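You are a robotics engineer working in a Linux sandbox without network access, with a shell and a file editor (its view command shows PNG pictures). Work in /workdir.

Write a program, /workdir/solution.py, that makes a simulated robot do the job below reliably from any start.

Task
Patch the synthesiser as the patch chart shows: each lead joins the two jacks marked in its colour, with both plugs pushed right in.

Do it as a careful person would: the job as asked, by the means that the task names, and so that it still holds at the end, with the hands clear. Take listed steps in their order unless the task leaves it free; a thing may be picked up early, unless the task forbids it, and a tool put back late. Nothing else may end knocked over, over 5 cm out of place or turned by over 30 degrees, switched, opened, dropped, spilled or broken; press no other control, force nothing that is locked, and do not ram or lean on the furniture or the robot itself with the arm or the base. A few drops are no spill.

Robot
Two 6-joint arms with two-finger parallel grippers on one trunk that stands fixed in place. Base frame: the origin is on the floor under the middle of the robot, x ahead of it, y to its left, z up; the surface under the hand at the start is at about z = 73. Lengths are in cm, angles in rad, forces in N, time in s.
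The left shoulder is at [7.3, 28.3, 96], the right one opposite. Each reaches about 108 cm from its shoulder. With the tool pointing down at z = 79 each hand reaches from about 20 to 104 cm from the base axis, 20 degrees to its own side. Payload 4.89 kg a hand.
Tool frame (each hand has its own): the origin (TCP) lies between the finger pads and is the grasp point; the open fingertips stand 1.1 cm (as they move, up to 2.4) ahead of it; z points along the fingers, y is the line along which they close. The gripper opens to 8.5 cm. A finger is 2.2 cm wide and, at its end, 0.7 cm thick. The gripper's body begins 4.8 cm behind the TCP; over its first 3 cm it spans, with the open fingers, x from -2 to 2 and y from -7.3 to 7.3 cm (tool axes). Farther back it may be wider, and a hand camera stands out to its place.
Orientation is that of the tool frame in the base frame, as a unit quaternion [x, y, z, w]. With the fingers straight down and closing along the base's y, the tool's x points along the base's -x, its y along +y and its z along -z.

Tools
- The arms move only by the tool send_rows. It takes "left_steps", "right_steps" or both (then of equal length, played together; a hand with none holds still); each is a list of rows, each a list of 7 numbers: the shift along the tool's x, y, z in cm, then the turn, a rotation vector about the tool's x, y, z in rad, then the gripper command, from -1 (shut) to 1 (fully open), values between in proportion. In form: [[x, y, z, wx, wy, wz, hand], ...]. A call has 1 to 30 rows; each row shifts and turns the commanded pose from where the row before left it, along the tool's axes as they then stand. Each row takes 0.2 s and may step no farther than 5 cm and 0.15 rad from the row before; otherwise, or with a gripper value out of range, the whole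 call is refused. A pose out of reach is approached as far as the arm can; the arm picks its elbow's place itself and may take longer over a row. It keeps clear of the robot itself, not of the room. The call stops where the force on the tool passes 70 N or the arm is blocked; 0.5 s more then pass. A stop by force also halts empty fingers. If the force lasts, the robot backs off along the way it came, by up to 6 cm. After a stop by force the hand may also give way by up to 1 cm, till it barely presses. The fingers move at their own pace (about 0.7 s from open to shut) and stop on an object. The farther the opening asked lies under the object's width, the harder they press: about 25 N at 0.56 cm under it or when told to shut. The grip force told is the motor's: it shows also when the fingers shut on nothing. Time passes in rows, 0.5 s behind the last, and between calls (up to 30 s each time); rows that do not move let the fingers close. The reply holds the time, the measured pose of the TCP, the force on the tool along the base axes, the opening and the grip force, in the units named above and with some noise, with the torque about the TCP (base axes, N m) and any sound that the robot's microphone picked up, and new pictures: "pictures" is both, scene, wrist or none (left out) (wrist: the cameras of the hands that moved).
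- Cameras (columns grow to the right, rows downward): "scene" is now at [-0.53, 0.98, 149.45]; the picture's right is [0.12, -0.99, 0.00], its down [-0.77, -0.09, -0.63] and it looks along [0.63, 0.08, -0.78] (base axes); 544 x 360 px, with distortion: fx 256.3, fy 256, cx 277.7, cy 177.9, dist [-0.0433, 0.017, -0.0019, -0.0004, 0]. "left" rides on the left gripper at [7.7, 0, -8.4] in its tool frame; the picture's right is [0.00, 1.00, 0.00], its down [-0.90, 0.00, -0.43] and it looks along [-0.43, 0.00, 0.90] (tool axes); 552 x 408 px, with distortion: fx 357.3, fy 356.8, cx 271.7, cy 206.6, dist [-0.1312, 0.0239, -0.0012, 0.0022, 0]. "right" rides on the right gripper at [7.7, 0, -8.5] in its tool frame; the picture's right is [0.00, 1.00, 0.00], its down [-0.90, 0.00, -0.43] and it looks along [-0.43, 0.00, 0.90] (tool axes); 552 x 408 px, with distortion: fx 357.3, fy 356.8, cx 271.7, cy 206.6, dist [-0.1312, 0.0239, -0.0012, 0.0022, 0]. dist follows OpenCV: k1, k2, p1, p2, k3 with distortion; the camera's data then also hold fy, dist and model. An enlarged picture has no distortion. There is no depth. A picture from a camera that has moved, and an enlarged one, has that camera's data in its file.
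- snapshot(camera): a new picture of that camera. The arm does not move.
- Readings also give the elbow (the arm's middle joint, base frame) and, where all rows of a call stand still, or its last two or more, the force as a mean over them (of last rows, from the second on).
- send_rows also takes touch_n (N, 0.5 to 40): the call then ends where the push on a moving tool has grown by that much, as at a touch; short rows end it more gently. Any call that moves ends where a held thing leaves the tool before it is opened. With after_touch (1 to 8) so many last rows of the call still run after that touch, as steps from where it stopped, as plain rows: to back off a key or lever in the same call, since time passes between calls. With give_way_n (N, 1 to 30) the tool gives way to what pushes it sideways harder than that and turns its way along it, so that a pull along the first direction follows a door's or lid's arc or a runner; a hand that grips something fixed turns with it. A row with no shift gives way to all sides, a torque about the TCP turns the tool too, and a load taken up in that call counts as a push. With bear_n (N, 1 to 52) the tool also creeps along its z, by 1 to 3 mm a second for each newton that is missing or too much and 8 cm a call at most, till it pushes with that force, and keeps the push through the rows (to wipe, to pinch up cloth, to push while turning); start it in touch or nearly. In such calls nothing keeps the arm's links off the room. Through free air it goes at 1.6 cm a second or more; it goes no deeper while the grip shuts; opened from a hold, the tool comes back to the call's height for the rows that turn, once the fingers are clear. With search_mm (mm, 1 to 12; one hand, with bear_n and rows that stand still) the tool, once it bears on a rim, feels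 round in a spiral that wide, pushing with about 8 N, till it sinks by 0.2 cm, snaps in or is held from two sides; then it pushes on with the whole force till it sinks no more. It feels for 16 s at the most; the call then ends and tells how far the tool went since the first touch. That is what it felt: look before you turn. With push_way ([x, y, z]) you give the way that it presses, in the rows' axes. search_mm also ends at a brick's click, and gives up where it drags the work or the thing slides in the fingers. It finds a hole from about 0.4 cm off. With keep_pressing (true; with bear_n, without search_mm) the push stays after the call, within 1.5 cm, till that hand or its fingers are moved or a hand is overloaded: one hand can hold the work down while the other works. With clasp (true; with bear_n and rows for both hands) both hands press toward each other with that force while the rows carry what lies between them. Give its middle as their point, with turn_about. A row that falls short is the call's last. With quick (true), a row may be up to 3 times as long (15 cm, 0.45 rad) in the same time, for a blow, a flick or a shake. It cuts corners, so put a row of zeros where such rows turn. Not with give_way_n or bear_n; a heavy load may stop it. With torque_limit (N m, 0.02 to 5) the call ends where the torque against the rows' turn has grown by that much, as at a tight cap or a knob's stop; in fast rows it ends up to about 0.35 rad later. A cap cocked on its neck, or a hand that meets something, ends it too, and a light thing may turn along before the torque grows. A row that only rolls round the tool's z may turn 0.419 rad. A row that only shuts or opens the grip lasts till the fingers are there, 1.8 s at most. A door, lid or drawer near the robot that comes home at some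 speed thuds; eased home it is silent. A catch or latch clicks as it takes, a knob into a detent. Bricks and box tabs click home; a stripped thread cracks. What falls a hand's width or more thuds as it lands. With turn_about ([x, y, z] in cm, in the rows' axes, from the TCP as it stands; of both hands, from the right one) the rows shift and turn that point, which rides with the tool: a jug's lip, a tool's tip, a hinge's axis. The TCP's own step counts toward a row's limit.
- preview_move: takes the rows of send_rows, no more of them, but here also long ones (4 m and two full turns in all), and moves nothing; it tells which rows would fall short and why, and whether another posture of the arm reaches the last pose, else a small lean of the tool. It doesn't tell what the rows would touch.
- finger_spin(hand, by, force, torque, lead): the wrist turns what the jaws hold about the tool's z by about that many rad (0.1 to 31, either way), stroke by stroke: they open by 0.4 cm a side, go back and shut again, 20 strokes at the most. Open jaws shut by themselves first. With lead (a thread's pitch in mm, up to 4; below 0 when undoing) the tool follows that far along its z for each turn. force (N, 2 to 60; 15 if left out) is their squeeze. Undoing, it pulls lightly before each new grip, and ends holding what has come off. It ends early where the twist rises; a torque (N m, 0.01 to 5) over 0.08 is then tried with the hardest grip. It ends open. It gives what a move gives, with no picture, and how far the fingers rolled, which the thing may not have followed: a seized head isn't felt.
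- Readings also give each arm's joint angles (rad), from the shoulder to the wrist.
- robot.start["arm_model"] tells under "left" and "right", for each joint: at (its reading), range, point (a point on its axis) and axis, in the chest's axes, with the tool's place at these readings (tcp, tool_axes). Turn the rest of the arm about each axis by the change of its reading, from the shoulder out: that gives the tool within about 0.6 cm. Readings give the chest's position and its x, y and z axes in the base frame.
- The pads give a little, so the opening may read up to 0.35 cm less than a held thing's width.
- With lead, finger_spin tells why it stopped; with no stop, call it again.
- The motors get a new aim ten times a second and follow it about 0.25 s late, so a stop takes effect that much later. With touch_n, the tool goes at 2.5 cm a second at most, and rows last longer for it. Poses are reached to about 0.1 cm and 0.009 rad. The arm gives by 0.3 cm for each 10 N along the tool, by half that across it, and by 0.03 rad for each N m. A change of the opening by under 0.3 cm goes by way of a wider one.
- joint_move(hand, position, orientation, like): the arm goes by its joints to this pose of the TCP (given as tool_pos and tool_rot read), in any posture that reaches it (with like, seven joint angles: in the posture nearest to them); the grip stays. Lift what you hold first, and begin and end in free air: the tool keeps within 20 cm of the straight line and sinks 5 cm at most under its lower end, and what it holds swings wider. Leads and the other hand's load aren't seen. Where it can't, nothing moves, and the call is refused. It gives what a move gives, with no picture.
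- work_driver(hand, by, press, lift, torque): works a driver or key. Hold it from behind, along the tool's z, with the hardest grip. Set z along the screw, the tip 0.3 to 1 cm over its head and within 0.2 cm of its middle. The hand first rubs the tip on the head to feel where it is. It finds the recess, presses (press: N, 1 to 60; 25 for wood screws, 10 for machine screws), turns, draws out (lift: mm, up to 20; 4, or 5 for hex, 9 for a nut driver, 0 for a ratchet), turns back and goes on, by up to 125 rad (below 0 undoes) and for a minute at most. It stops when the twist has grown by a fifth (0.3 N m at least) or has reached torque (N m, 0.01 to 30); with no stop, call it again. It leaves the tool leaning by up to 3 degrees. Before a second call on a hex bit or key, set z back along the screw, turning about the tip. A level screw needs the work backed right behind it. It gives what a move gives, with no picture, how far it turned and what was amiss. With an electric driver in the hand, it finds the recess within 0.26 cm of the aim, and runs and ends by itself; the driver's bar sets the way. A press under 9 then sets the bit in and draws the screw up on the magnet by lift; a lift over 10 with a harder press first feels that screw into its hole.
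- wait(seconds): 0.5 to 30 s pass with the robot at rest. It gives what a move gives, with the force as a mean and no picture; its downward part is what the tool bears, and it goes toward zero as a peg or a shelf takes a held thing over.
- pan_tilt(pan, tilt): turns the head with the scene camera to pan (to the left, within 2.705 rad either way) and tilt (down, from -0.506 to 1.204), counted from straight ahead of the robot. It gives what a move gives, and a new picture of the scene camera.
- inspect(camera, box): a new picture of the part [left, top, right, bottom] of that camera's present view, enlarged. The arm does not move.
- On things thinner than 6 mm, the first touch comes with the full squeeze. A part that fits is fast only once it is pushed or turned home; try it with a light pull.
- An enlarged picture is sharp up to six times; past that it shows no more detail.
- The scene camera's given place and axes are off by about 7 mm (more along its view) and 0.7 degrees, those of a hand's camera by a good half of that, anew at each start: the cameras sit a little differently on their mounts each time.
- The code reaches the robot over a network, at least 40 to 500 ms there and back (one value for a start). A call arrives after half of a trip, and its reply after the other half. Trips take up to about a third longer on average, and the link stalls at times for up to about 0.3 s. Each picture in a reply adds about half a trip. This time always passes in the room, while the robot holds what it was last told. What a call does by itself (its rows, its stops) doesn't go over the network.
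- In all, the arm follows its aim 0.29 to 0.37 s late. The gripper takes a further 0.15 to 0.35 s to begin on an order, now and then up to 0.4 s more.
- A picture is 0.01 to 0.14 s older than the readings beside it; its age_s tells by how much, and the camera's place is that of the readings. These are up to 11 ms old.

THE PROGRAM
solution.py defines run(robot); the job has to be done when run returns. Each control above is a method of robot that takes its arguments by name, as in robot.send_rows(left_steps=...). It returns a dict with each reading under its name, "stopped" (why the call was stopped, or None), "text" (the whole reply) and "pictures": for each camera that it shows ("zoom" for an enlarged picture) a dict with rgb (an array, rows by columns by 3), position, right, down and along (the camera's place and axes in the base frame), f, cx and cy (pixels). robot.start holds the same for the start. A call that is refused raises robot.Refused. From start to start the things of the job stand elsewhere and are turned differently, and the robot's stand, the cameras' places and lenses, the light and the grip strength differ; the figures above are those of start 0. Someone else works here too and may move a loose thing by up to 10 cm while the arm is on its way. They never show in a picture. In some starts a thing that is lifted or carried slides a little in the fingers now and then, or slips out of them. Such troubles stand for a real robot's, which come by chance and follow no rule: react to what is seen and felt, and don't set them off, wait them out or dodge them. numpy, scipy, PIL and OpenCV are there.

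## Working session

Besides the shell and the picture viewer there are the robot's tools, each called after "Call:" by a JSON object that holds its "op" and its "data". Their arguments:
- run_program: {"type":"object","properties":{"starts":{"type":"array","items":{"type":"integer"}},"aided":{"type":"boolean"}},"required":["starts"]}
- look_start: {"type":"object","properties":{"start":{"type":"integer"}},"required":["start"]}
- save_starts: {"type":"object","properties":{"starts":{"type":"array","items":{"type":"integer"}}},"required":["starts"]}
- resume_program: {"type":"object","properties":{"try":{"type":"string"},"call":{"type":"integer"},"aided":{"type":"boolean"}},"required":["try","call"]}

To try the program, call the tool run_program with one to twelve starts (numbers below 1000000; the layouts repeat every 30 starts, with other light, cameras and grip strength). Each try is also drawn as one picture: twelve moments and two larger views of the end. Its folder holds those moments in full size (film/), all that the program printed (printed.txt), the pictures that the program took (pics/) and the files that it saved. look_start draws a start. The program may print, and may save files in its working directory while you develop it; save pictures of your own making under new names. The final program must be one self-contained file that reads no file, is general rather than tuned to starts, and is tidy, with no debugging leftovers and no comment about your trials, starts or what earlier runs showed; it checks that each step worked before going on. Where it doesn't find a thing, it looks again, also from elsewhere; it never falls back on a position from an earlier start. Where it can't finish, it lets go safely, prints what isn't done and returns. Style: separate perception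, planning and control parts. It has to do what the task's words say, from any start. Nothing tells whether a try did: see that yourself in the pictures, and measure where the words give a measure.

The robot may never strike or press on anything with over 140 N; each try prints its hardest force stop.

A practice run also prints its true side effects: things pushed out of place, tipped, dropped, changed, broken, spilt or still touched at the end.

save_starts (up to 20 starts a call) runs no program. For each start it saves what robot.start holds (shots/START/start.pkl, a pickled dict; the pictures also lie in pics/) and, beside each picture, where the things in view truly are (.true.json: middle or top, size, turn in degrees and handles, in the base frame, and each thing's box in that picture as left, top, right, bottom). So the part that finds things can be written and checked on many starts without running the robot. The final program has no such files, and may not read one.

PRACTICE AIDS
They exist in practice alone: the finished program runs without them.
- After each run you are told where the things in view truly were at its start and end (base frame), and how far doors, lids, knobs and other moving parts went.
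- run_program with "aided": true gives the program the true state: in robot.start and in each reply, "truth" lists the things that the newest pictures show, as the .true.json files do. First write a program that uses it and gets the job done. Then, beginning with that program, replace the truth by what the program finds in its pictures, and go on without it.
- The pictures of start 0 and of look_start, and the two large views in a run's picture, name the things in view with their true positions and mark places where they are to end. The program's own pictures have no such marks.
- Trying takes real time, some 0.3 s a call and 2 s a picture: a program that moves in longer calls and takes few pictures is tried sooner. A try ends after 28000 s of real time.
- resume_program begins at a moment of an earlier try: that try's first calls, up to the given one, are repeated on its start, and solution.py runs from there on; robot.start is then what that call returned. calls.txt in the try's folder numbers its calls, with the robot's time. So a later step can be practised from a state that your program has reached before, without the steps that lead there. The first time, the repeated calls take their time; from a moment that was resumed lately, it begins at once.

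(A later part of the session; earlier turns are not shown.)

View /workdir/v/a.png

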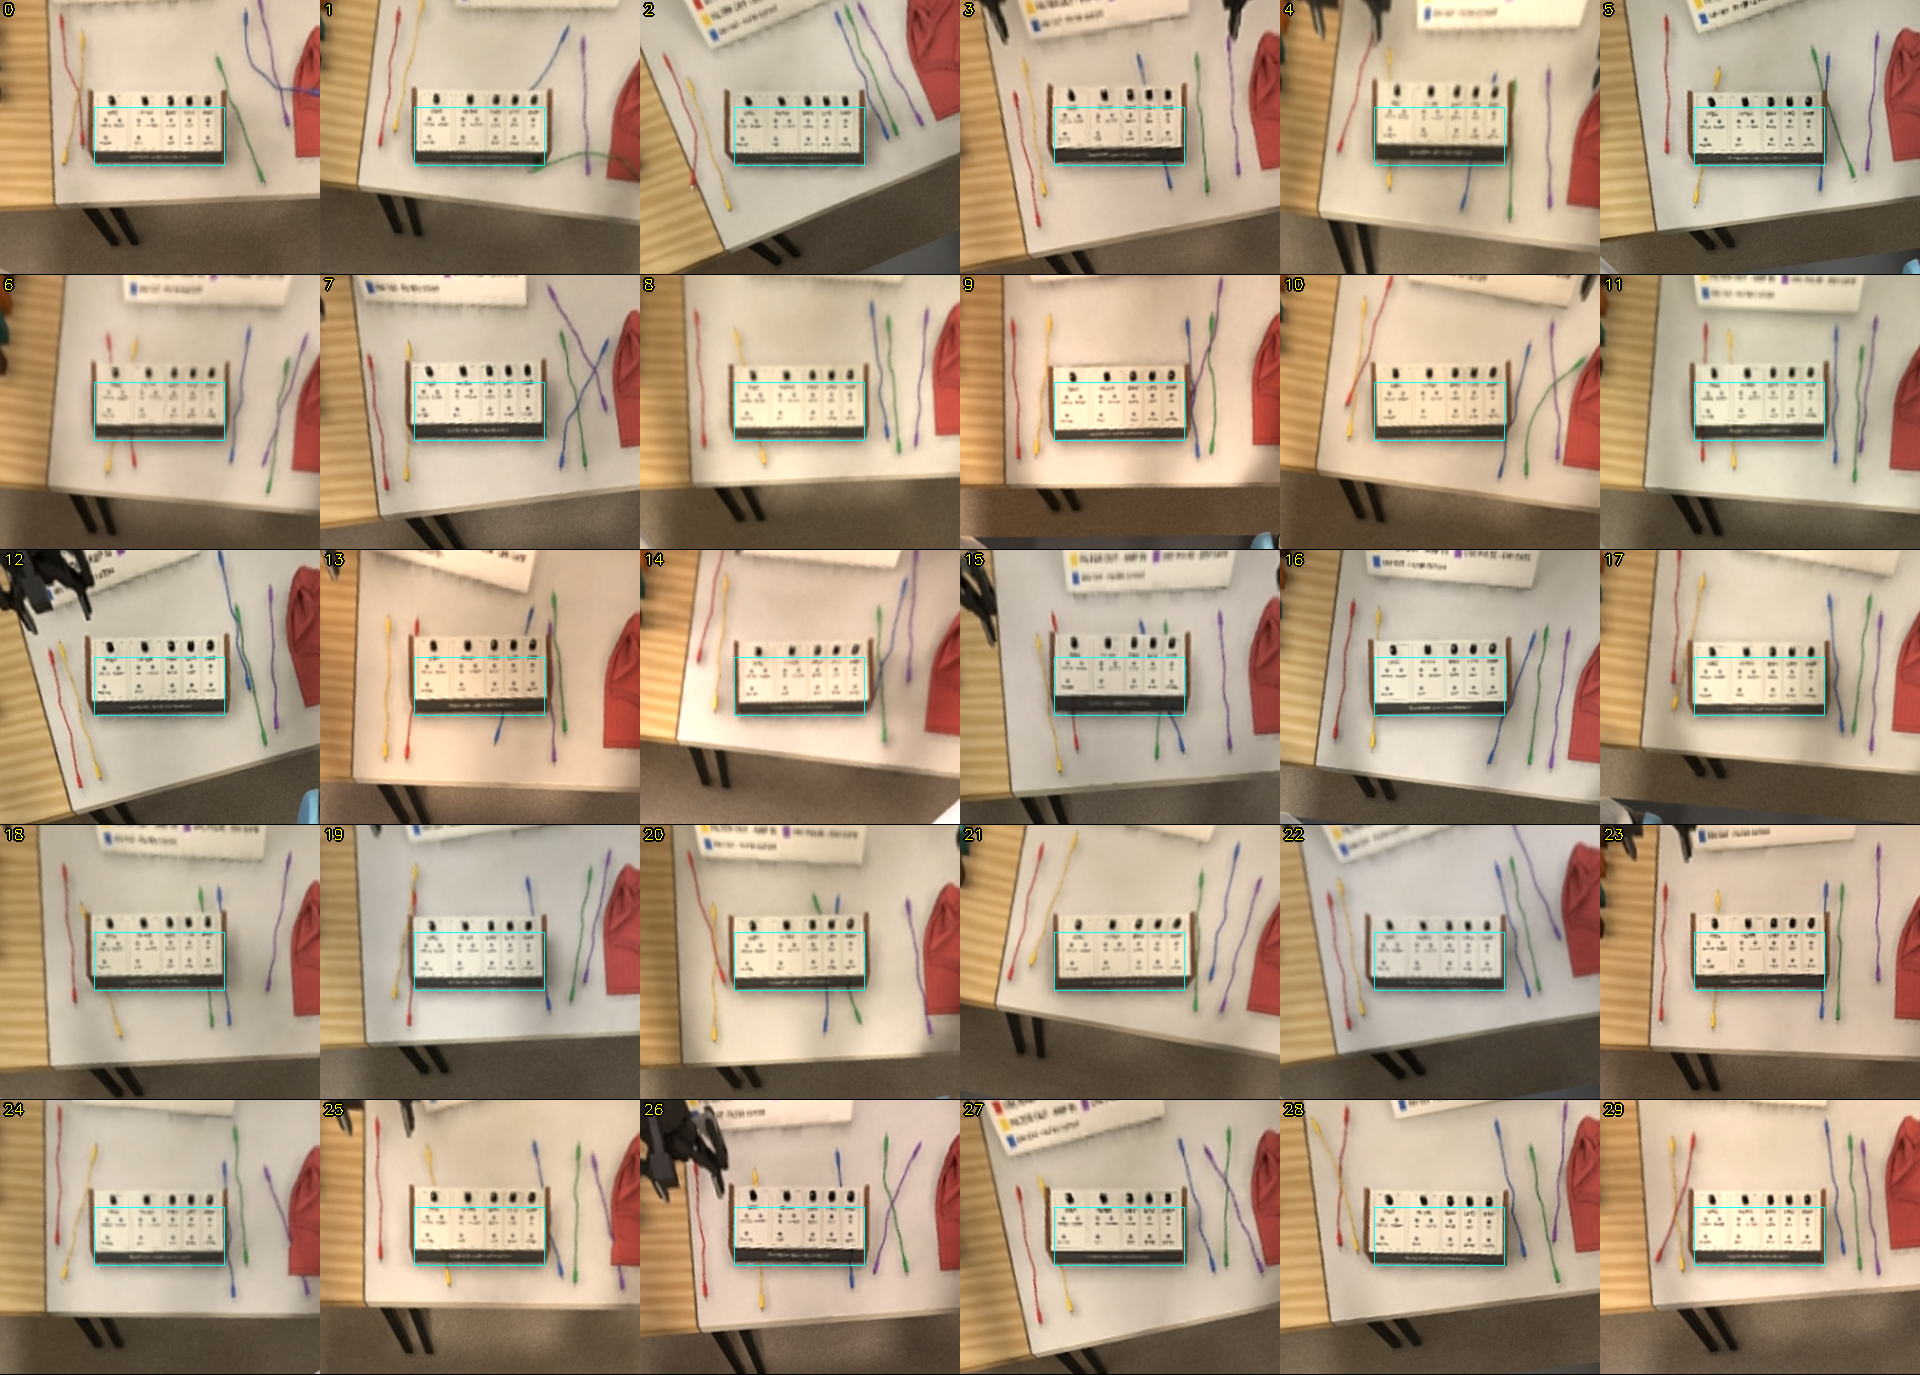

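```bash
cd /workdir && ls && ls src runs && cat src/a_base.py src/b_view.py src/c_synth.py
```

```text
__pycache__
dev.py
lib0.py
meas1.py
mont.py
pics
runs
shots
solution.py
src
start0
synths.pkl
t1.py
v
runs:
003_start15
004_start15
005_start15
006_start15
007_start15
008_start0
009_start15
010_start0
011_start0
012_start0

src:
a_base.py
b_view.py
c_synth.py
"""Patch a synthesiser as its patch chart shows.

For each lead, one hand picks a plug off the table (the other raises the end of the synthesiser
if that stands on the lead). The hands then take the plugs from the hanging lead in turn, so
that each holds one upright, measure each other's plug, and push them into the marked jacks.

Lengths are in cm. The file has four parts: geometry, perception, planning and control.
"""
import itertools

import cv2
import numpy as np
from scipy.optimize import least_squares
from scipy.spatial.transform import Rotation

# ======================================================================================
# Geometry
# ======================================================================================

UP = np.array([0.0, 0.0, 1.0])
HANDS = ("left", "right")
OTHER = {"left": "right", "right": "left"}
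SIDE = {"left": 1.0, "right": -1.0}          # sign of y on a hand's own side
TABLE_Z = 73.0

# The synthesiser, from the middle of its panel: to the right, to the back, up.
JACKS = {
    "OSC PITCH": (-12.7, 0.2), "OSC RAMP": (-9.3, 0.2), "FILTER IN": (-4.5, 0.2),
    "FILTER CUTOFF": (-1.1, 0.2), "ENV GATE": (3.5, 0.2), "LFO OUT": (8.1, 0.2), "AMP IN": (12.7, 0.2),
    "OSC PULSE": (-12.7, -4.2), "FILTER OUT": (-4.5, -4.2), "ENV OUT": (3.5, -4.2),
    "LFO SYNC": (8.1, -4.2), "AMP LEVEL": (12.7, -4.2),
}
JACK_PLACES = np.array([[u, v, 0.0] for u, v in JACKS.values()])
KNOB_PLACES = np.array([[u, 4.6, 0.8] for u in (-11.0, -2.8, 3.5, 8.1, 12.7)])
PANEL_HALF = np.array([16.0, 7.5])
CASE_HALF = np.array([17.2, 7.7])
CASE_HEIGHT, CHEEK_RISE, CHEEK_MIDDLE = 5.0, 0.4, 16.6

# A plug, along its axis from the shoulder that comes to rest on the panel.
PIN_LENGTH, BARREL_LENGTH, SLEEVE_LENGTH = 1.4, 2.6, 1.0
BARREL_RADIUS, SLEEVE_RADII, CABLE_RADIUS = 0.48, (0.38, 0.26), 0.19
CABLE_LENGTH = 28.0

# The hand, in its tool frame.
FINGER_REACH, FINGER_HALF_WIDTH, FINGER_THICKNESS, WIDEST_GAP = 2.4, 1.1, 0.7, 8.5
CAMERA_PLACE = np.array([7.7, 0.0, -8.45])
CAMERA_PITCH = 25.5


def unit(vector):
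    vector = np.asarray(vector, float)
    return vector / np.linalg.norm(vector)


def level(vector):
    """The horizontal direction of a vector."""
    return unit([vector[0], vector[1], 0.0])


def turned(axis, degrees):
    return Rotation.from_rotvec(unit(axis) * np.radians(degrees)).as_matrix()


def angle_between(a, b):
    return np.degrees(np.arccos(np.clip(unit(a) @ unit(b), -1, 1)))


def tool_axes(heading, lean):
    """The fingers point down, leaning toward the heading (degrees); the camera trails behind."""
    return turned(UP, heading) @ turned([0, -1, 0], lean) @ np.diag([-1.0, 1.0, -1.0])


class Frame:
    """A place with three axes (the columns of a rotation matrix)."""

    def __init__(self, origin, axes):
        self.origin, self.axes = np.asarray(origin, float), np.asarray(axes, float)

    def at(self, local):
        return self.origin + np.asarray(local, float) @ self.axes.T

    def local(self, points):
        return (np.asarray(points, float) - self.origin) @ self.axes

    def shifted(self, shift):
        return Frame(self.origin + shift, self.axes)

    @staticmethod
    def placing(local, point, axes):
        """The frame with these axes that has its local point at the given point."""
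        return Frame(np.asarray(point, float) - axes @ local, axes)


class Synth(Frame):
    """The panel's frame. The heading (degrees) is the way from its front to its back."""

    def __init__(self, x, y, heading, z=TABLE_Z + CASE_HEIGHT):
        super().__init__([x, y, z], turned(UP, heading - 90.0))
        self.heading = heading

    def jack(self, name):
        return self.at([*JACKS[name], 0.0])

    def nudged(self, right, back, degrees):
        x, y, z = self.at([right, back, 0.0])
        return Synth(x, y, self.heading + degrees, z)


class Plug:
    """The middle of a plug's shoulder and the way its pin points."""

    def __init__(self, shoulder, axis):
        self.shoulder, self.axis = np.asarray(shoulder, float), unit(axis)

    def along(self, distance):
        return self.shoulder + distance * self.axis

    @property
    def tip(self):
        return self.along(PIN_LENGTH)

    @property
    def middle(self):
        return self.along(-BARREL_LENGTH / 2)

    def seen_from(self, frame):
        return Plug(frame.local(self.shoulder), self.axis @ frame.axes)

    def carried_by(self, frame):
        return Plug(frame.at(self.shoulder), frame.axes @ self.axis)


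class Trouble(Exception):
    """A step did not work."""


# ======================================================================================
# Perception: pictures
# ======================================================================================

class View:
    """A picture with its camera. The mount error is a shift and a turn in the camera's axes."""

    def __init__(self, picture, mount_error=np.zeros(6), white=np.ones(3)):
        self.picture, self.white = picture, white
        self.rgb = picture.get("rgb")
        u, _, vt = np.linalg.svd(np.column_stack([picture["right"], picture["down"], picture["along"]]))
        given = Frame(picture["position"], u @ vt)
        self.camera = Frame(given.at(mount_error[:3]),
                            given.axes @ Rotation.from_rotvec(mount_error[3:]).as_matrix())
        self.focal = np.array([picture["f"], picture.get("fy", picture["f"])], float)
        self.centre = np.array([picture["cx"], picture["cy"]], float)
        self.distortion = np.array(picture.get("dist", np.zeros(5)), float)
        self.size = np.array(self.rgb.shape[1::-1])

    def _distort(self, flat):
        k1, k2, p1, p2, k3 = self.distortion
        x, y = flat[..., 0], flat[..., 1]
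        r2 = np.minimum(x * x + y * y, 2.0)
        radial = 1 + r2 * (k1 + r2 * (k2 + r2 * k3))
        return np.stack([x * radial + 2 * p1 * x * y + p2 * (r2 + 2 * x * x),
                         y * radial + p1 * (r2 + 2 * y * y) + 2 * p2 * x * y], -1)

    def pixel(self, points):
        local = self.camera.local(points)
        return self._distort(local[..., :2] / np.maximum(local[..., 2:], 1e-3)) * self.focal + self.centre

    def ray(self, pixels):
        """Rays through pixels, scaled to unit depth."""
        seen = (np.asarray(pixels, float) - self.centre) / self.focal
        flat = seen.copy()
        for _ in range(12):
            flat += seen - self._distort(flat)
        return np.concatenate([flat, np.ones_like(flat[..., :1])], -1) @ self.camera.axes.T

    def on_level(self, pixels, z):
        rays = self.ray(pixels)
        return self.camera.origin + rays * (z - self.camera.origin[2]) / rays[..., 2:]

    def shows(self, pixels, margin=1.0):
        return np.all((pixels >= margin) & (pixels <= self.size - 1 - margin), -1)

    def pixels_per_cm(self, point):
        return self.focal[0] / self.camera.local(point)[2]

    def box_around(self, points, margin=0.0, smallest=90):
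        """The part of the picture that holds these points, for an enlarged picture."""
        pixels = self.pixel(points).reshape(-1, 2)
        half = np.maximum(np.ptp(pixels, axis=0) / 2 + margin, smallest / 2 * self.size / self.size[0])
        half = np.minimum(half, self.size / 2)
        middle = np.clip((pixels.min(0) + pixels.max(0)) / 2, half, self.size - half)
        return [int(round(edge)) for edge in (*(middle - half), *(middle + half))]

    def brightness(self):
        return np.log(self.rgb.astype(np.float32).mean(2) + 12.0)

    def balanced(self):
        return self.rgb.astype(np.float32) / self.white.astype(np.float32)

    def resample(self, image, points):
        """The image's values at these points in space, and whether each is in the picture."""
        pixels = self.pixel(points).astype(np.float32)
        return sample(image, pixels), self.shows(pixels)


def sample(image, pixels):
    pixels = np.clip(pixels, -1e4, 1e4).astype(np.float32)
    return cv2.remap(image, pixels[..., 0], pixels[..., 1], cv2.INTER_LINEAR, borderMode=cv2.BORDER_REPLICATE)


def blur(image, sigma):
    return cv2.GaussianBlur(image, (0, 0), sigma)


def grid(half_width, half_depth, step, z=0.0):
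    """Points of a level rectangle: columns run along the first axis, rows along the second."""
    columns, rows = (np.arange(-round(half / step), round(half / step) + 1) * step
                     for half in (half_width, half_depth))
    u, v = np.meshgrid(columns, rows)
    return np.stack([u, v, np.full_like(u, z)], -1)


def peak(scores):
    """Column, row (between the samples) and height of the highest score."""
    row, column = np.unravel_index(np.argmax(scores), scores.shape)

    def refined(line, i):
        if not 0 < i < len(line) - 1:
            return float(i)
        return i + 0.5 * (line[i - 1] - line[i + 1]) / min(line[i - 1] + line[i + 1] - 2 * line[i], -1e-9)

    return np.array([refined(scores[row], column), refined(scores[:, column], row)]), scores[row, column]


# ======================================================================================
# Perception: the synthesiser
# ======================================================================================

def find_case(view):
    """Rough place of the synthesiser in a view from the head: a pale panel with dark knobs
    between two dark cheeks, over a dark front. None if there is no such thing."""
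    step = 0.4
    shape = grid(19.5, 12.5, step)
    u, v = np.abs(shape[..., 0]), shape[..., 1]
    model = np.zeros(u.shape, np.float32)
    model[(u < CASE_HALF[0]) & (v < CASE_HALF[1]) & (v > -CASE_HALF[1] - 3.0)] = -0.8
    model[(u < PANEL_HALF[0]) & (v < -PANEL_HALF[1]) & (v > -PANEL_HALF[1] - 3.0)] = -1.2
    model[(u < PANEL_HALF[0]) & (np.abs(v) < PANEL_HALF[1])] = 0.1
    for knob in KNOB_PLACES:
        model[np.hypot(shape[..., 0] - knob[0], (v - knob[1] - 0.6) / 1.4) < 0.9] = -1.5
    model, brightness, best = blur(model, 0.8), view.brightness(), (0.6, None)
    area = grid(60.0, 50.0, step)
    for heading in np.arange(-45.0, 45.1, 2.5):
        trial = Synth(65.0, 0.0, heading)
        plan, _ = view.resample(brightness, trial.at(area))
        place, score = peak(cv2.matchTemplate(plan, model, cv2.TM_CCOEFF_NORMED))
        if score > best[0]:
            best = score, trial.nudged(*(area[0, 0, :2] - shape[0, 0, :2] + place * step), 0.0)
    return best[1]


def jack_likeness(view, synth, points, step):
    """How much each point of a grid on the panel looks like a jack: a dark hole in a grey ring."""
    radius = np.linalg.norm(grid(0.8, 0.8, step)[..., :2], axis=-1)
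    model = blur(np.where(radius < 0.2, -1.0, np.where(radius < 0.52, -0.45, 0.0)).astype(np.float32), 0.06 / step)
    plan, shown = view.resample(view.rgb.astype(np.float32).mean(2), synth.at(points))
    border = len(model) // 2
    scores = cv2.matchTemplate(cv2.copyMakeBorder(plan, *[border] * 4, cv2.BORDER_REPLICATE), model,
                               cv2.TM_CCOEFF_NORMED)
    return scores * cv2.erode(shown.astype(np.uint8), np.ones(model.shape, np.uint8))


def find_jacks(view, synth, reach):
    """The jacks' pixels in a view, by their number, when the panel is within reach of its guess."""
    step = 0.08
    area = grid(14.0 + reach, 5.5 + reach, step)
    likeness = np.maximum(jack_likeness(view, synth, area, step), 0) ** 3
    slack = cv2.dilate(likeness, np.ones((5, 5), np.uint8))
    shifts, best = grid(reach, reach, step)[..., :2], (-1.0, None)
    for degrees in np.arange(-3.0, 3.1, 0.75):
        places = (JACK_PLACES @ turned(UP, degrees).T)[:, :2]
        total = sum(sample(slack, (place + shifts - area[0, 0, :2]) / step) for place in places)
        where, score = peak(blur(total, 1.5))
        if score > best[0]:
            best = score, places + shifts[0, 0] + where * step
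    found, fine = {}, 0.03
    for number, place in enumerate(best[1]):
        patch = grid(1.3, 1.3, fine) + [*place, 0.0]
        inner = slice(28, -28)
        where, score = peak(jack_likeness(view, synth, patch, fine)[inner, inner])
        if score > 0.8:
            found[number] = view.pixel(synth.at(patch[inner, inner][0, 0] + [*(where * fine), 0.0]))
    return found


def adjust(sightings, synth):
    """The panel's place and each camera's mount error, from (camera, view, jack pixels)."""
    cameras = sorted({camera for camera, _, _ in sightings})
    spread = np.concatenate([np.repeat([0.8, 0.015] if camera == "scene" else [0.4, 0.008], 3) for camera in cameras])

    def unpack(x):
        return Synth(*x[:4]), dict(zip(cameras, x[4:].reshape(-1, 6)))

    def misses(x):
        panel, errors = unpack(x)
        pixel_misses = [View(view.picture, errors[camera]).pixel(panel.at(JACK_PLACES[list(jacks)]))
                        - list(jacks.values()) for camera, view, jacks in sightings]
        return np.r_[np.concatenate(pixel_misses).ravel() / 0.15, x[4:] / spread, (x[3] - synth.origin[2]) / 0.3]

    start = np.r_[synth.origin[:2], synth.heading, synth.origin[2], np.zeros(len(spread))]
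    fit = least_squares(misses, start, loss="soft_l1", f_scale=2.0, x_scale="jac")
    return (*unpack(fit.x), 0.15 * np.median(np.abs(fit.fun[:-len(spread) - 1])))
```

```bash
cd /workdir && cat lib0.py dev.py mont.py && cat solution.py && nproc && free -g
```

```text
import numpy as np, cv2, pickle, os, sys
from scipy.spatial.transform import Rotation as Rot
def unit(v):
    v=np.asarray(v,float); return v/np.linalg.norm(v)
def frame(z,xhint):
    z=unit(z); x=np.asarray(xhint,float); x=unit(x-z*(x@z)); return np.column_stack([x,np.cross(z,x),z])
class Bot:
    def __init__(s,robot):
        s.r=robot; s.last=robot.start; s.n=0; s.log=[]
        s.grip={h:(1.0 if robot.start[h+'_finger_gap']>8 else -1.0) for h in('left','right')}
    def note(s,rep,tag=''):
        s.last={**s.last,**rep}; s.log.append((tag,rep)); return rep
    def save(s): pickle.dump(s.log,open('log.pkl','wb'))
    def pose(s,h): return np.array(s.last[h+'_tool_pos']),Rot.from_quat(s.last[h+'_tool_rot']).as_matrix()
    def rows(s,p0,R0,p1,R1,g,step=4.0,turn=0.14):
        rv=Rot.from_matrix(R0.T@R1).as_rotvec()
        n=max(1,int(np.ceil(max(np.linalg.norm(p1-p0)/step,np.linalg.norm(rv)/turn))))
        out=[];R=R0
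        for i in range(n):
            out.append([*map(float,R.T@(p1-p0)/n),*map(float,rv/n),float(g)]); R=R@Rot.from_rotvec(rv/n).as_matrix()
        return out
    def move(s,h,p=None,R=None,g=None,step=4.0,turn=0.14,tag='',hold=0,**kw):
        p0,R0=s.pose(h)
        p=p0 if p is None else np.asarray(p,float); R=R0 if R is None else R
        if g is not None: s.grip[h]=g
        rows=s.rows(p0,R0,p,R,s.grip[h],step,turn)+[[0]*6+[s.grip[h]]]*hold
        while rows:
            k=dict(kw)
            if len(rows)>30: k.pop('pictures',None)
            rep=s.note(s.r.send_rows(**{h+'_steps':rows[:30]},**k),tag); rows=rows[30:]
            if rep['stopped']: print('STOP',rep['stopped']); break
        p1,R1=s.pose(h)
        print(tag,h,'t',rep['time_s'],'err',np.round(p1-p,2),np.round(Rot.from_matrix(R.T@R1).as_rotvec(),4),'F',rep[h+'_force'],'gap',rep[h+'_finger_gap'],rep[h+'_gripper_force'])
        return rep
    def snap(s,c,tag=''): return s.note(s.r.snapshot(camera=c),tag)
    def zoom(s,c,box,tag=''): return s.note(s.r.inspect(camera=c,box=box),tag)
def tool(az,tilt):
    """tool pointing toward azimuth az by tilt from straight down, camera on the back (under) side for tilt>0"""
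    return Rot.from_euler('z',az,degrees=True).as_matrix()@Rot.from_euler('y',-tilt,degrees=True).as_matrix()@np.diag([-1.,1,-1])
def plugs(truth,col):
    P=[np.array(t['centre']) for t in truth if t['name']==col+' patch plug']
    L=[t for t in truth if t['name']==col+' patch lead'][0]
    out=[]
    for p in sorted(P,key=lambda p:p[0]):
        e=min(L['corners'],key=lambda c:np.linalg.norm(p-c)); out.append((p,unit(p-e)))
    return out
up=np.array([0,0,1.])
def grasp_rot(a,deg):
    a=unit([a[0],a[1],0]); th=np.radians(deg); return frame(a*np.sin(th)-up*np.cos(th),a)
class Cam:
    def __init__(s,p):
        s.rgb=p.get('rgb'); s.o=np.array(p['position'],float)
        M=np.column_stack([p['right'],p['down'],p['along']]).astype(float); u,_,v=np.linalg.svd(M); s.R=u@v
        s.K=np.array([[p['f'],0,p['cx']],[0,p.get('fy',p['f']),p['cy']],[0,0,1.]]); s.d=np.array(p.get('dist',np.zeros(5)),float)
    def proj(s,P):
        P=np.asarray(P,float); q=(P.reshape(-1,3)-s.o)@s.R
        return cv2.projectPoints(q,np.zeros(3),np.zeros(3),s.K,s.d)[0].reshape(P.shape[:-1]+(2,))
    def ray(s,uv):
        uv=np.asarray(uv,float); n=cv2.undistortPointsIter(uv.reshape(-1,1,2),s.K,s.d,None,None,(3,30,1e-8)).reshape(-1,2)
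        return (np.column_stack([n,np.ones(len(n))])@s.R.T).reshape(uv.shape[:-1]+(3,))
    def onz(s,uv,z):
        r=s.ray(uv); return s.o+r*((z-s.o[2])/r[...,2:3])
def look(target,dist,az=0,tilt=0):
    """tool pose so that the hand camera looks at target from dist; tilt of the view axis from straight down toward az"""
    R=tool(az,tilt-25.5); al=R@np.array([-.431,0,.902])
    return np.asarray(target,float)-al*dist-R@np.array([7.7,0,-8.45]),R
def boxat(cam,P,half,W=552,H=408):
    u,v=cam.proj(P); hw=half; hh=half*H/W
    u=np.clip(u,hw,W-hw); v=np.clip(v,hh,H-hh)
    return [int(u-hw),int(v-hh),int(u+hw),int(v+hh)]
def both(b,goals,step=3.0,turn=0.13,tag='',hold=0,**kw):
    S={h:b.pose(h) for h in goals}
    n=1
    for h,(p,R) in goals.items():
        n=max(n,np.linalg.norm(p-S[h][0])/step,Rot.from_matrix(S[h][1].T@R).magnitude()/turn)
    n=int(np.ceil(n)); rows={}
    for h,(p,R) in goals.items():
        p0,R0=S[h]; rv=Rot.from_matrix(R0.T@R).as_rotvec(); Rc=R0; rows[h]=[]
        for i in range(n):
            rows[h].append([*map(float,Rc.T@(p-p0)/n),*map(float,rv/n),float(b.grip[h])]); Rc=Rc@Rot.from_rotvec(rv/n).as_matrix()
        rows[h]+=[[0]*6+[b.grip[h]]]*hold
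    for i in range(0,n+hold,30):
        rep=b.note(b.r.send_rows(**{h+'_steps':r[i:i+30] for h,r in rows.items()},**kw),tag)
        if rep['stopped']: print('STOP',rep['stopped']); break
    for h,(p,R) in goals.items():
        e=np.linalg.norm(b.pose(h)[0]-p)
        if e>0.5 or rep['stopped']: print(tag,h,'SHORT',e.round(1),rep[h+'_joint angles'],rep['text'].split('\n')[-1])
    return rep
import glob,json,pickle,cv2,numpy as np,time,sys
for f in sorted(glob.glob('/workdir/src/*.py')): exec(compile(open(f).read(),f,'exec'))
from mont import mont
def start(s): return pickle.load(open(f'/workdir/shots/{s}/start.pkl','rb'))
def truth(s):
    T={}
    for c in ['scene','left','right']:
        for t in json.load(open(f'/workdir/shots/{s}/pics/000_{c}.true.json'))['things']: T[(t['name'],tuple(t['centre']))]=t
    return list(T.values())
def pic(f):
    p=json.load(open(f[:-4]+'.json')); p['rgb']=cv2.imread(f)[:,:,::-1].copy(); return p
np.set_printoptions(precision=2,suppress=True,linewidth=160)
import sys,cv2,numpy as np,glob
def mont(ims,out,cols=3,w=552,h=410,labels=None):
    T=[]
    for i,im in enumerate(ims):
        s=min(w/im.shape[1],h/im.shape[0]); im=cv2.resize(im,(int(im.shape[1]*s),int(im.shape[0]*s)),interpolation=cv2.INTER_AREA if s<1 else cv2.INTER_CUBIC)
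        t=np.zeros((h,w,3),np.uint8); t[:im.shape[0],:im.shape[1]]=im
        if labels: cv2.putText(t,labels[i],(3,14),0,0.5,(0,0,0),3); cv2.putText(t,labels[i],(3,14),0,0.5,(0,255,255),1)
        T.append(t)
    cols=min(cols,len(T))
    while len(T)%cols: T.append(T[0]*0)
    cv2.imwrite(out,np.vstack([np.hstack(T[i:i+cols]) for i in range(0,len(T),cols)]))
if __name__=='__main__':
    a=sys.argv[1:]; cols=3; w=552
    if a[0].startswith('-c'): cols=int(a.pop(0)[2:])
    if a[0].startswith('-w'): w=int(a.pop(0)[2:])
    mont([cv2.imread(f) for f in a],'/workdir/v/m.png',cols,w,int(w*410/552),[f.split('/')[-1][:-4] for f in a])
import sys; sys.path.insert(0,'/workdir')
from lib0 import *
c=np.array([58.6,9.4,78]); an=np.radians(-92.492); u=np.array([np.cos(an),np.sin(an),0]); v=np.cross(up,u)
JU=dict(pitch=(-12.753,.18),ramp=(-9.354,.18),fin=(-4.556,.18),cut=(-1.158,.18),gate=(3.448,.18),lfo=(8.046,.18),ain=(12.636,.18),pulse=(-12.755,-4.22),fout=(-4.555,-4.22),eout=(3.45,-4.22))
def jack(n): return c+JU[n][0]*u+JU[n][1]*v
CORNER=np.array([-1.1,0,2.4]); AX=unit([1,0,1]); FW=unit([-1,0,1])
TIP=CORNER-1.0*FW+(1.9+1.4)*AX
def mv(b,h,p,R=None,**k):
    R=b.pose(h)[1] if R is None else R
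    return both(b,{h:(np.asarray(p,float),R)},**k)
def fine(b,h,p,R):
    mv(b,h,p,R,step=1.5); return mv(b,h,p,R)
def grip(b,h,g,**k):
    b.grip[h]=g; return b.note(b.r.send_rows(**{h+'_steps':[[0]*6+[g]]},**k),'grip')
def low(b,col):
    r=b.snap('scene'); P=[(t['centre'],t['tilt']) for t in r['truth'] if t['name']==col+' patch plug']
    return min(P,key=lambda p:p[0][2])
def lowc(b,col,h,tag):
    r=b.snap(h,tag); P=[(t['centre'],t['tilt']) for t in r['truth'] if t['name']==col+' patch plug']
    return min(P,key=lambda p:p[0][2]),Cam(r['pictures'][h])
def take(b,h,col,guess,az):
    R=tool(az,45); f=R@FW
    b.grip[h]=0.0
    mv(b,h,guess-2.5*up-R@TIP-10*f,R); b.note(b.r.wait(seconds=3))
    (p,t),cam=lowc(b,col,h,'hang'); p=np.array(p); print('hang',p,t,'guess',guess.round(1))
    mv(b,h,p-2.5*up-R@TIP-3*f,R,step=2,hold=3)
    (p,t),cam=lowc(b,col,h,'hang'); p=np.array(p); print('hang',p,t)
    b.zoom(h,boxat(cam,p,130),'hangz')
    fine(b,h,p-2.5*up-R@TIP,R)
    r=grip(b,h,-1); (p,t),cam=lowc(b,col,h,'held'); q,R=b.pose(h)
    b.zoom(h,[176,200,366,400],'heldz')
    tip=R.T@(np.array(p)-2.5*up-q); print('took',r[h+'_finger_gap'],t,(tip-TIP).round(2)); tip[1]=0
    return tip
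def insert(b,h,J,tip,az,col):
    R=tool(az,45); f=R@FW
    mv(b,h,J+up*2.5-R@tip,R,step=1.5,pictures='wrist',tag='hover')
    fine(b,h,J+up*0.3-R@tip,R); mv(b,h,J+up*0.3-R@tip,R,pictures='wrist',tag='hover')
    out=[]
    for i in range(14):
        r=b.note(b.r.send_rows(**{h+'_steps':[[*map(float,R.T@(-up*0.2)),0,0,0,-1]]+[[0]*6+[-1]]*2}),'push')
        q,Rm=b.pose(h); out.append((round(float((q+Rm@tip-J)[2]),2),r[h+'_force'][2]))
        if r[h+'_force'][2]>14: break
    print(out,(q+Rm@tip-J).round(2),r[h+'_force']); 
    r=b.snap(h,'in'); grip(b,h,-0.6)
    q,_=b.pose(h); mv(b,h,q-f*4+up*2.5,R,step=1); r=mv(b,h,q-f*10+up*10,R,pictures='wrist',tag='after')
    print([(t['centre'],t['tilt']) for t in r['truth'] if t['name']==col+' patch plug'])
def lead(b,col,A,jl,jr,first,truth):
    B='left' if A=='right' else 'right'; s={'left':1,'right':-1}
    p,a=plugs(truth,col)[0]
    R=grasp_rot(a,0); b.grip[A]=-0.5
    g=p+0.2*unit(-a)
    mv(b,A,[*b.pose(A)[0][:2],105]); mv(b,A,[g[0],g[1],100],R); mv(b,A,g+up*5,R); fine(b,A,g+up*3.3,R)
    mv(b,A,g+up*1,R,step=0.2,touch_n=4); r=grip(b,A,-1); print('pick',r[A+'_finger_gap'])
    mv(b,A,g+up*15,R,step=1.5)
    H=np.array([55,9+s[A]*22,98.])
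    RA=tool(-s[A]*20,45); fA=RA@FW
    mv(b,A,H+up*27-fA*8,RA,step=2)
    tips={}
    tips[B]=take(b,B,col,H,-s[B]*45)
    RB=tool(-s[B]*45,45)
    b.snap('scene')
    M=np.array([55,9+s[A]*8,98.]); side=np.array([0,s[A],0.])
    both(b,{B:(M+up*20-side*6-RB@TIP,RB),A:(M+side*10+up*6-RA@TIP,RA)},step=1.5,pictures='scene')
    grip(b,A,0); mv(b,A,b.pose(A)[0]-fA*8+side*3,RA)
    tips[A]=take(b,A,col,M,-s[A]*45)
    M=np.array([50,9,102.])
    G={h:(M+np.array([0,s[h]*8,0])-tool(-s[h]*45,45)@TIP,tool(-s[h]*45,45)) for h in s}
    both(b,G,step=1.5,pictures='both',tag='present')
    J={'left':jack(jl),'right':jack(jr)}; o='left' if first=='right' else 'right'
    az={h:-2.5-s[h]*20 for h in s}
    Rs={h:tool(az[h],45) for h in s}
    both(b,{first:(J[first]+up*8-v*6-Rs[first]@TIP,Rs[first]),o:(J[first]-u*s[o]*17-v*6+up*12-Rs[o]@TIP,Rs[o])},step=1.5)
    insert(b,first,J[first],tips[first],az[first],col)
    mv(b,first,[45,9+s[first]*30,105],tool(0,45))
    mv(b,o,J[o]+up*8-v*5-Rs[o]@TIP,Rs[o],step=1.5)
    insert(b,o,J[o],tips[o],az[o],col)
    mv(b,o,[45,9+s[o]*30,105],tool(0,45))
    b.zoom('scene',[200,110,350,210],'done')
def run(robot):
    b=Bot(robot); T=robot.start['truth']
    lead(b,'green','right','pitch','lfo','right',T)
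    lead(b,'red','left','ramp','fin','right',T)
    b.save()
2
               total        used        free      shared  buff/cache   available
Mem:               3           0           3           0           0           3
Swap:              0           0           0
```

View /workdir/start0/pics/000_scene.png

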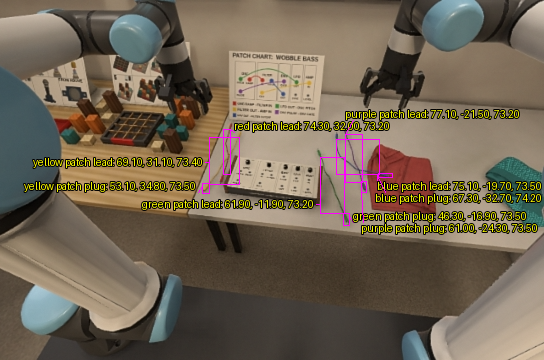

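```bash
cd /workdir && ls runs/012_start0 runs/012_start0/pics | head -150 | tr '\n' ' '; python3 mont.py -c3 runs/012_start0/pics/016*.png runs/012_start0/pics/018*.png runs/012_start0/pics/019*.png runs/012_start0/pics/025*.png runs/012_start0/pics/043_left.png runs/012_start0/pics/045*.png
```

```text
runs/012_start0: calls.txt film film.png log.pkl pics printed.txt solution.py  runs/012_start0/pics: 000_left.json 000_left.png 000_right.json 000_right.png 000_scene.json 000_scene.png 016_left.json 016_left.png 018_left.json 018_left.png 019_zoom.json 019_zoom.png 024_left.json 024_left.png 025_zoom.json 025_zoom.png 026_scene.json 026_scene.png 027_scene.json 027_scene.png 033_right.json 033_right.png 036_right.json 036_right.png 037_zoom.json 037_zoom.png 041_right.json 041_right.png 042_zoom.json 042_zoom.png 043_left.json 043_left.png 043_right.json 043_right.png 043_scene.json 043_scene.png 045_right.json 045_right.png 049_right.json 049_right.png 059_right.json 059_right.png 063_right.json 063_right.png 067_left.json 067_left.png 071_left.json 071_left.png 087_left.json 087_left.png 091_left.json 091_left.png 093_zoom.json 093_zoom.png 109_right.json 109_right.png 111_right.json 111_right.png 112_zoom.json 112_zoom.png 117_right.json 117_right.png 118_zoom.json 118_zoom.png 119_scene.json 119_scene.png 120_scene.json 120_scene.png 121_scene.json 121_scene.png 126_left.json 126_left.png 129_left.json 129_left.png 130_zoom.json 130_zoom.png 134_left.json 134_left.png 135_zoom.json 135_zoom.png 136_left.json 136_left.png 136_right.json 136_right.png 136_scene.json 136_scene.png 137_left.json 137_left.png 137_right.json 137_right.png 137_scene.json 137_scene.png 139_right.json 139_right.png 142_right.json 142_right.png 159_right.json 159_right.png 162_right.json 162_right.png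 166_left.json 166_left.png 169_left.json 169_left.png 186_left.json 186_left.png 189_left.json 189_left.png 192_zoom.json 192_zoom.png 
```

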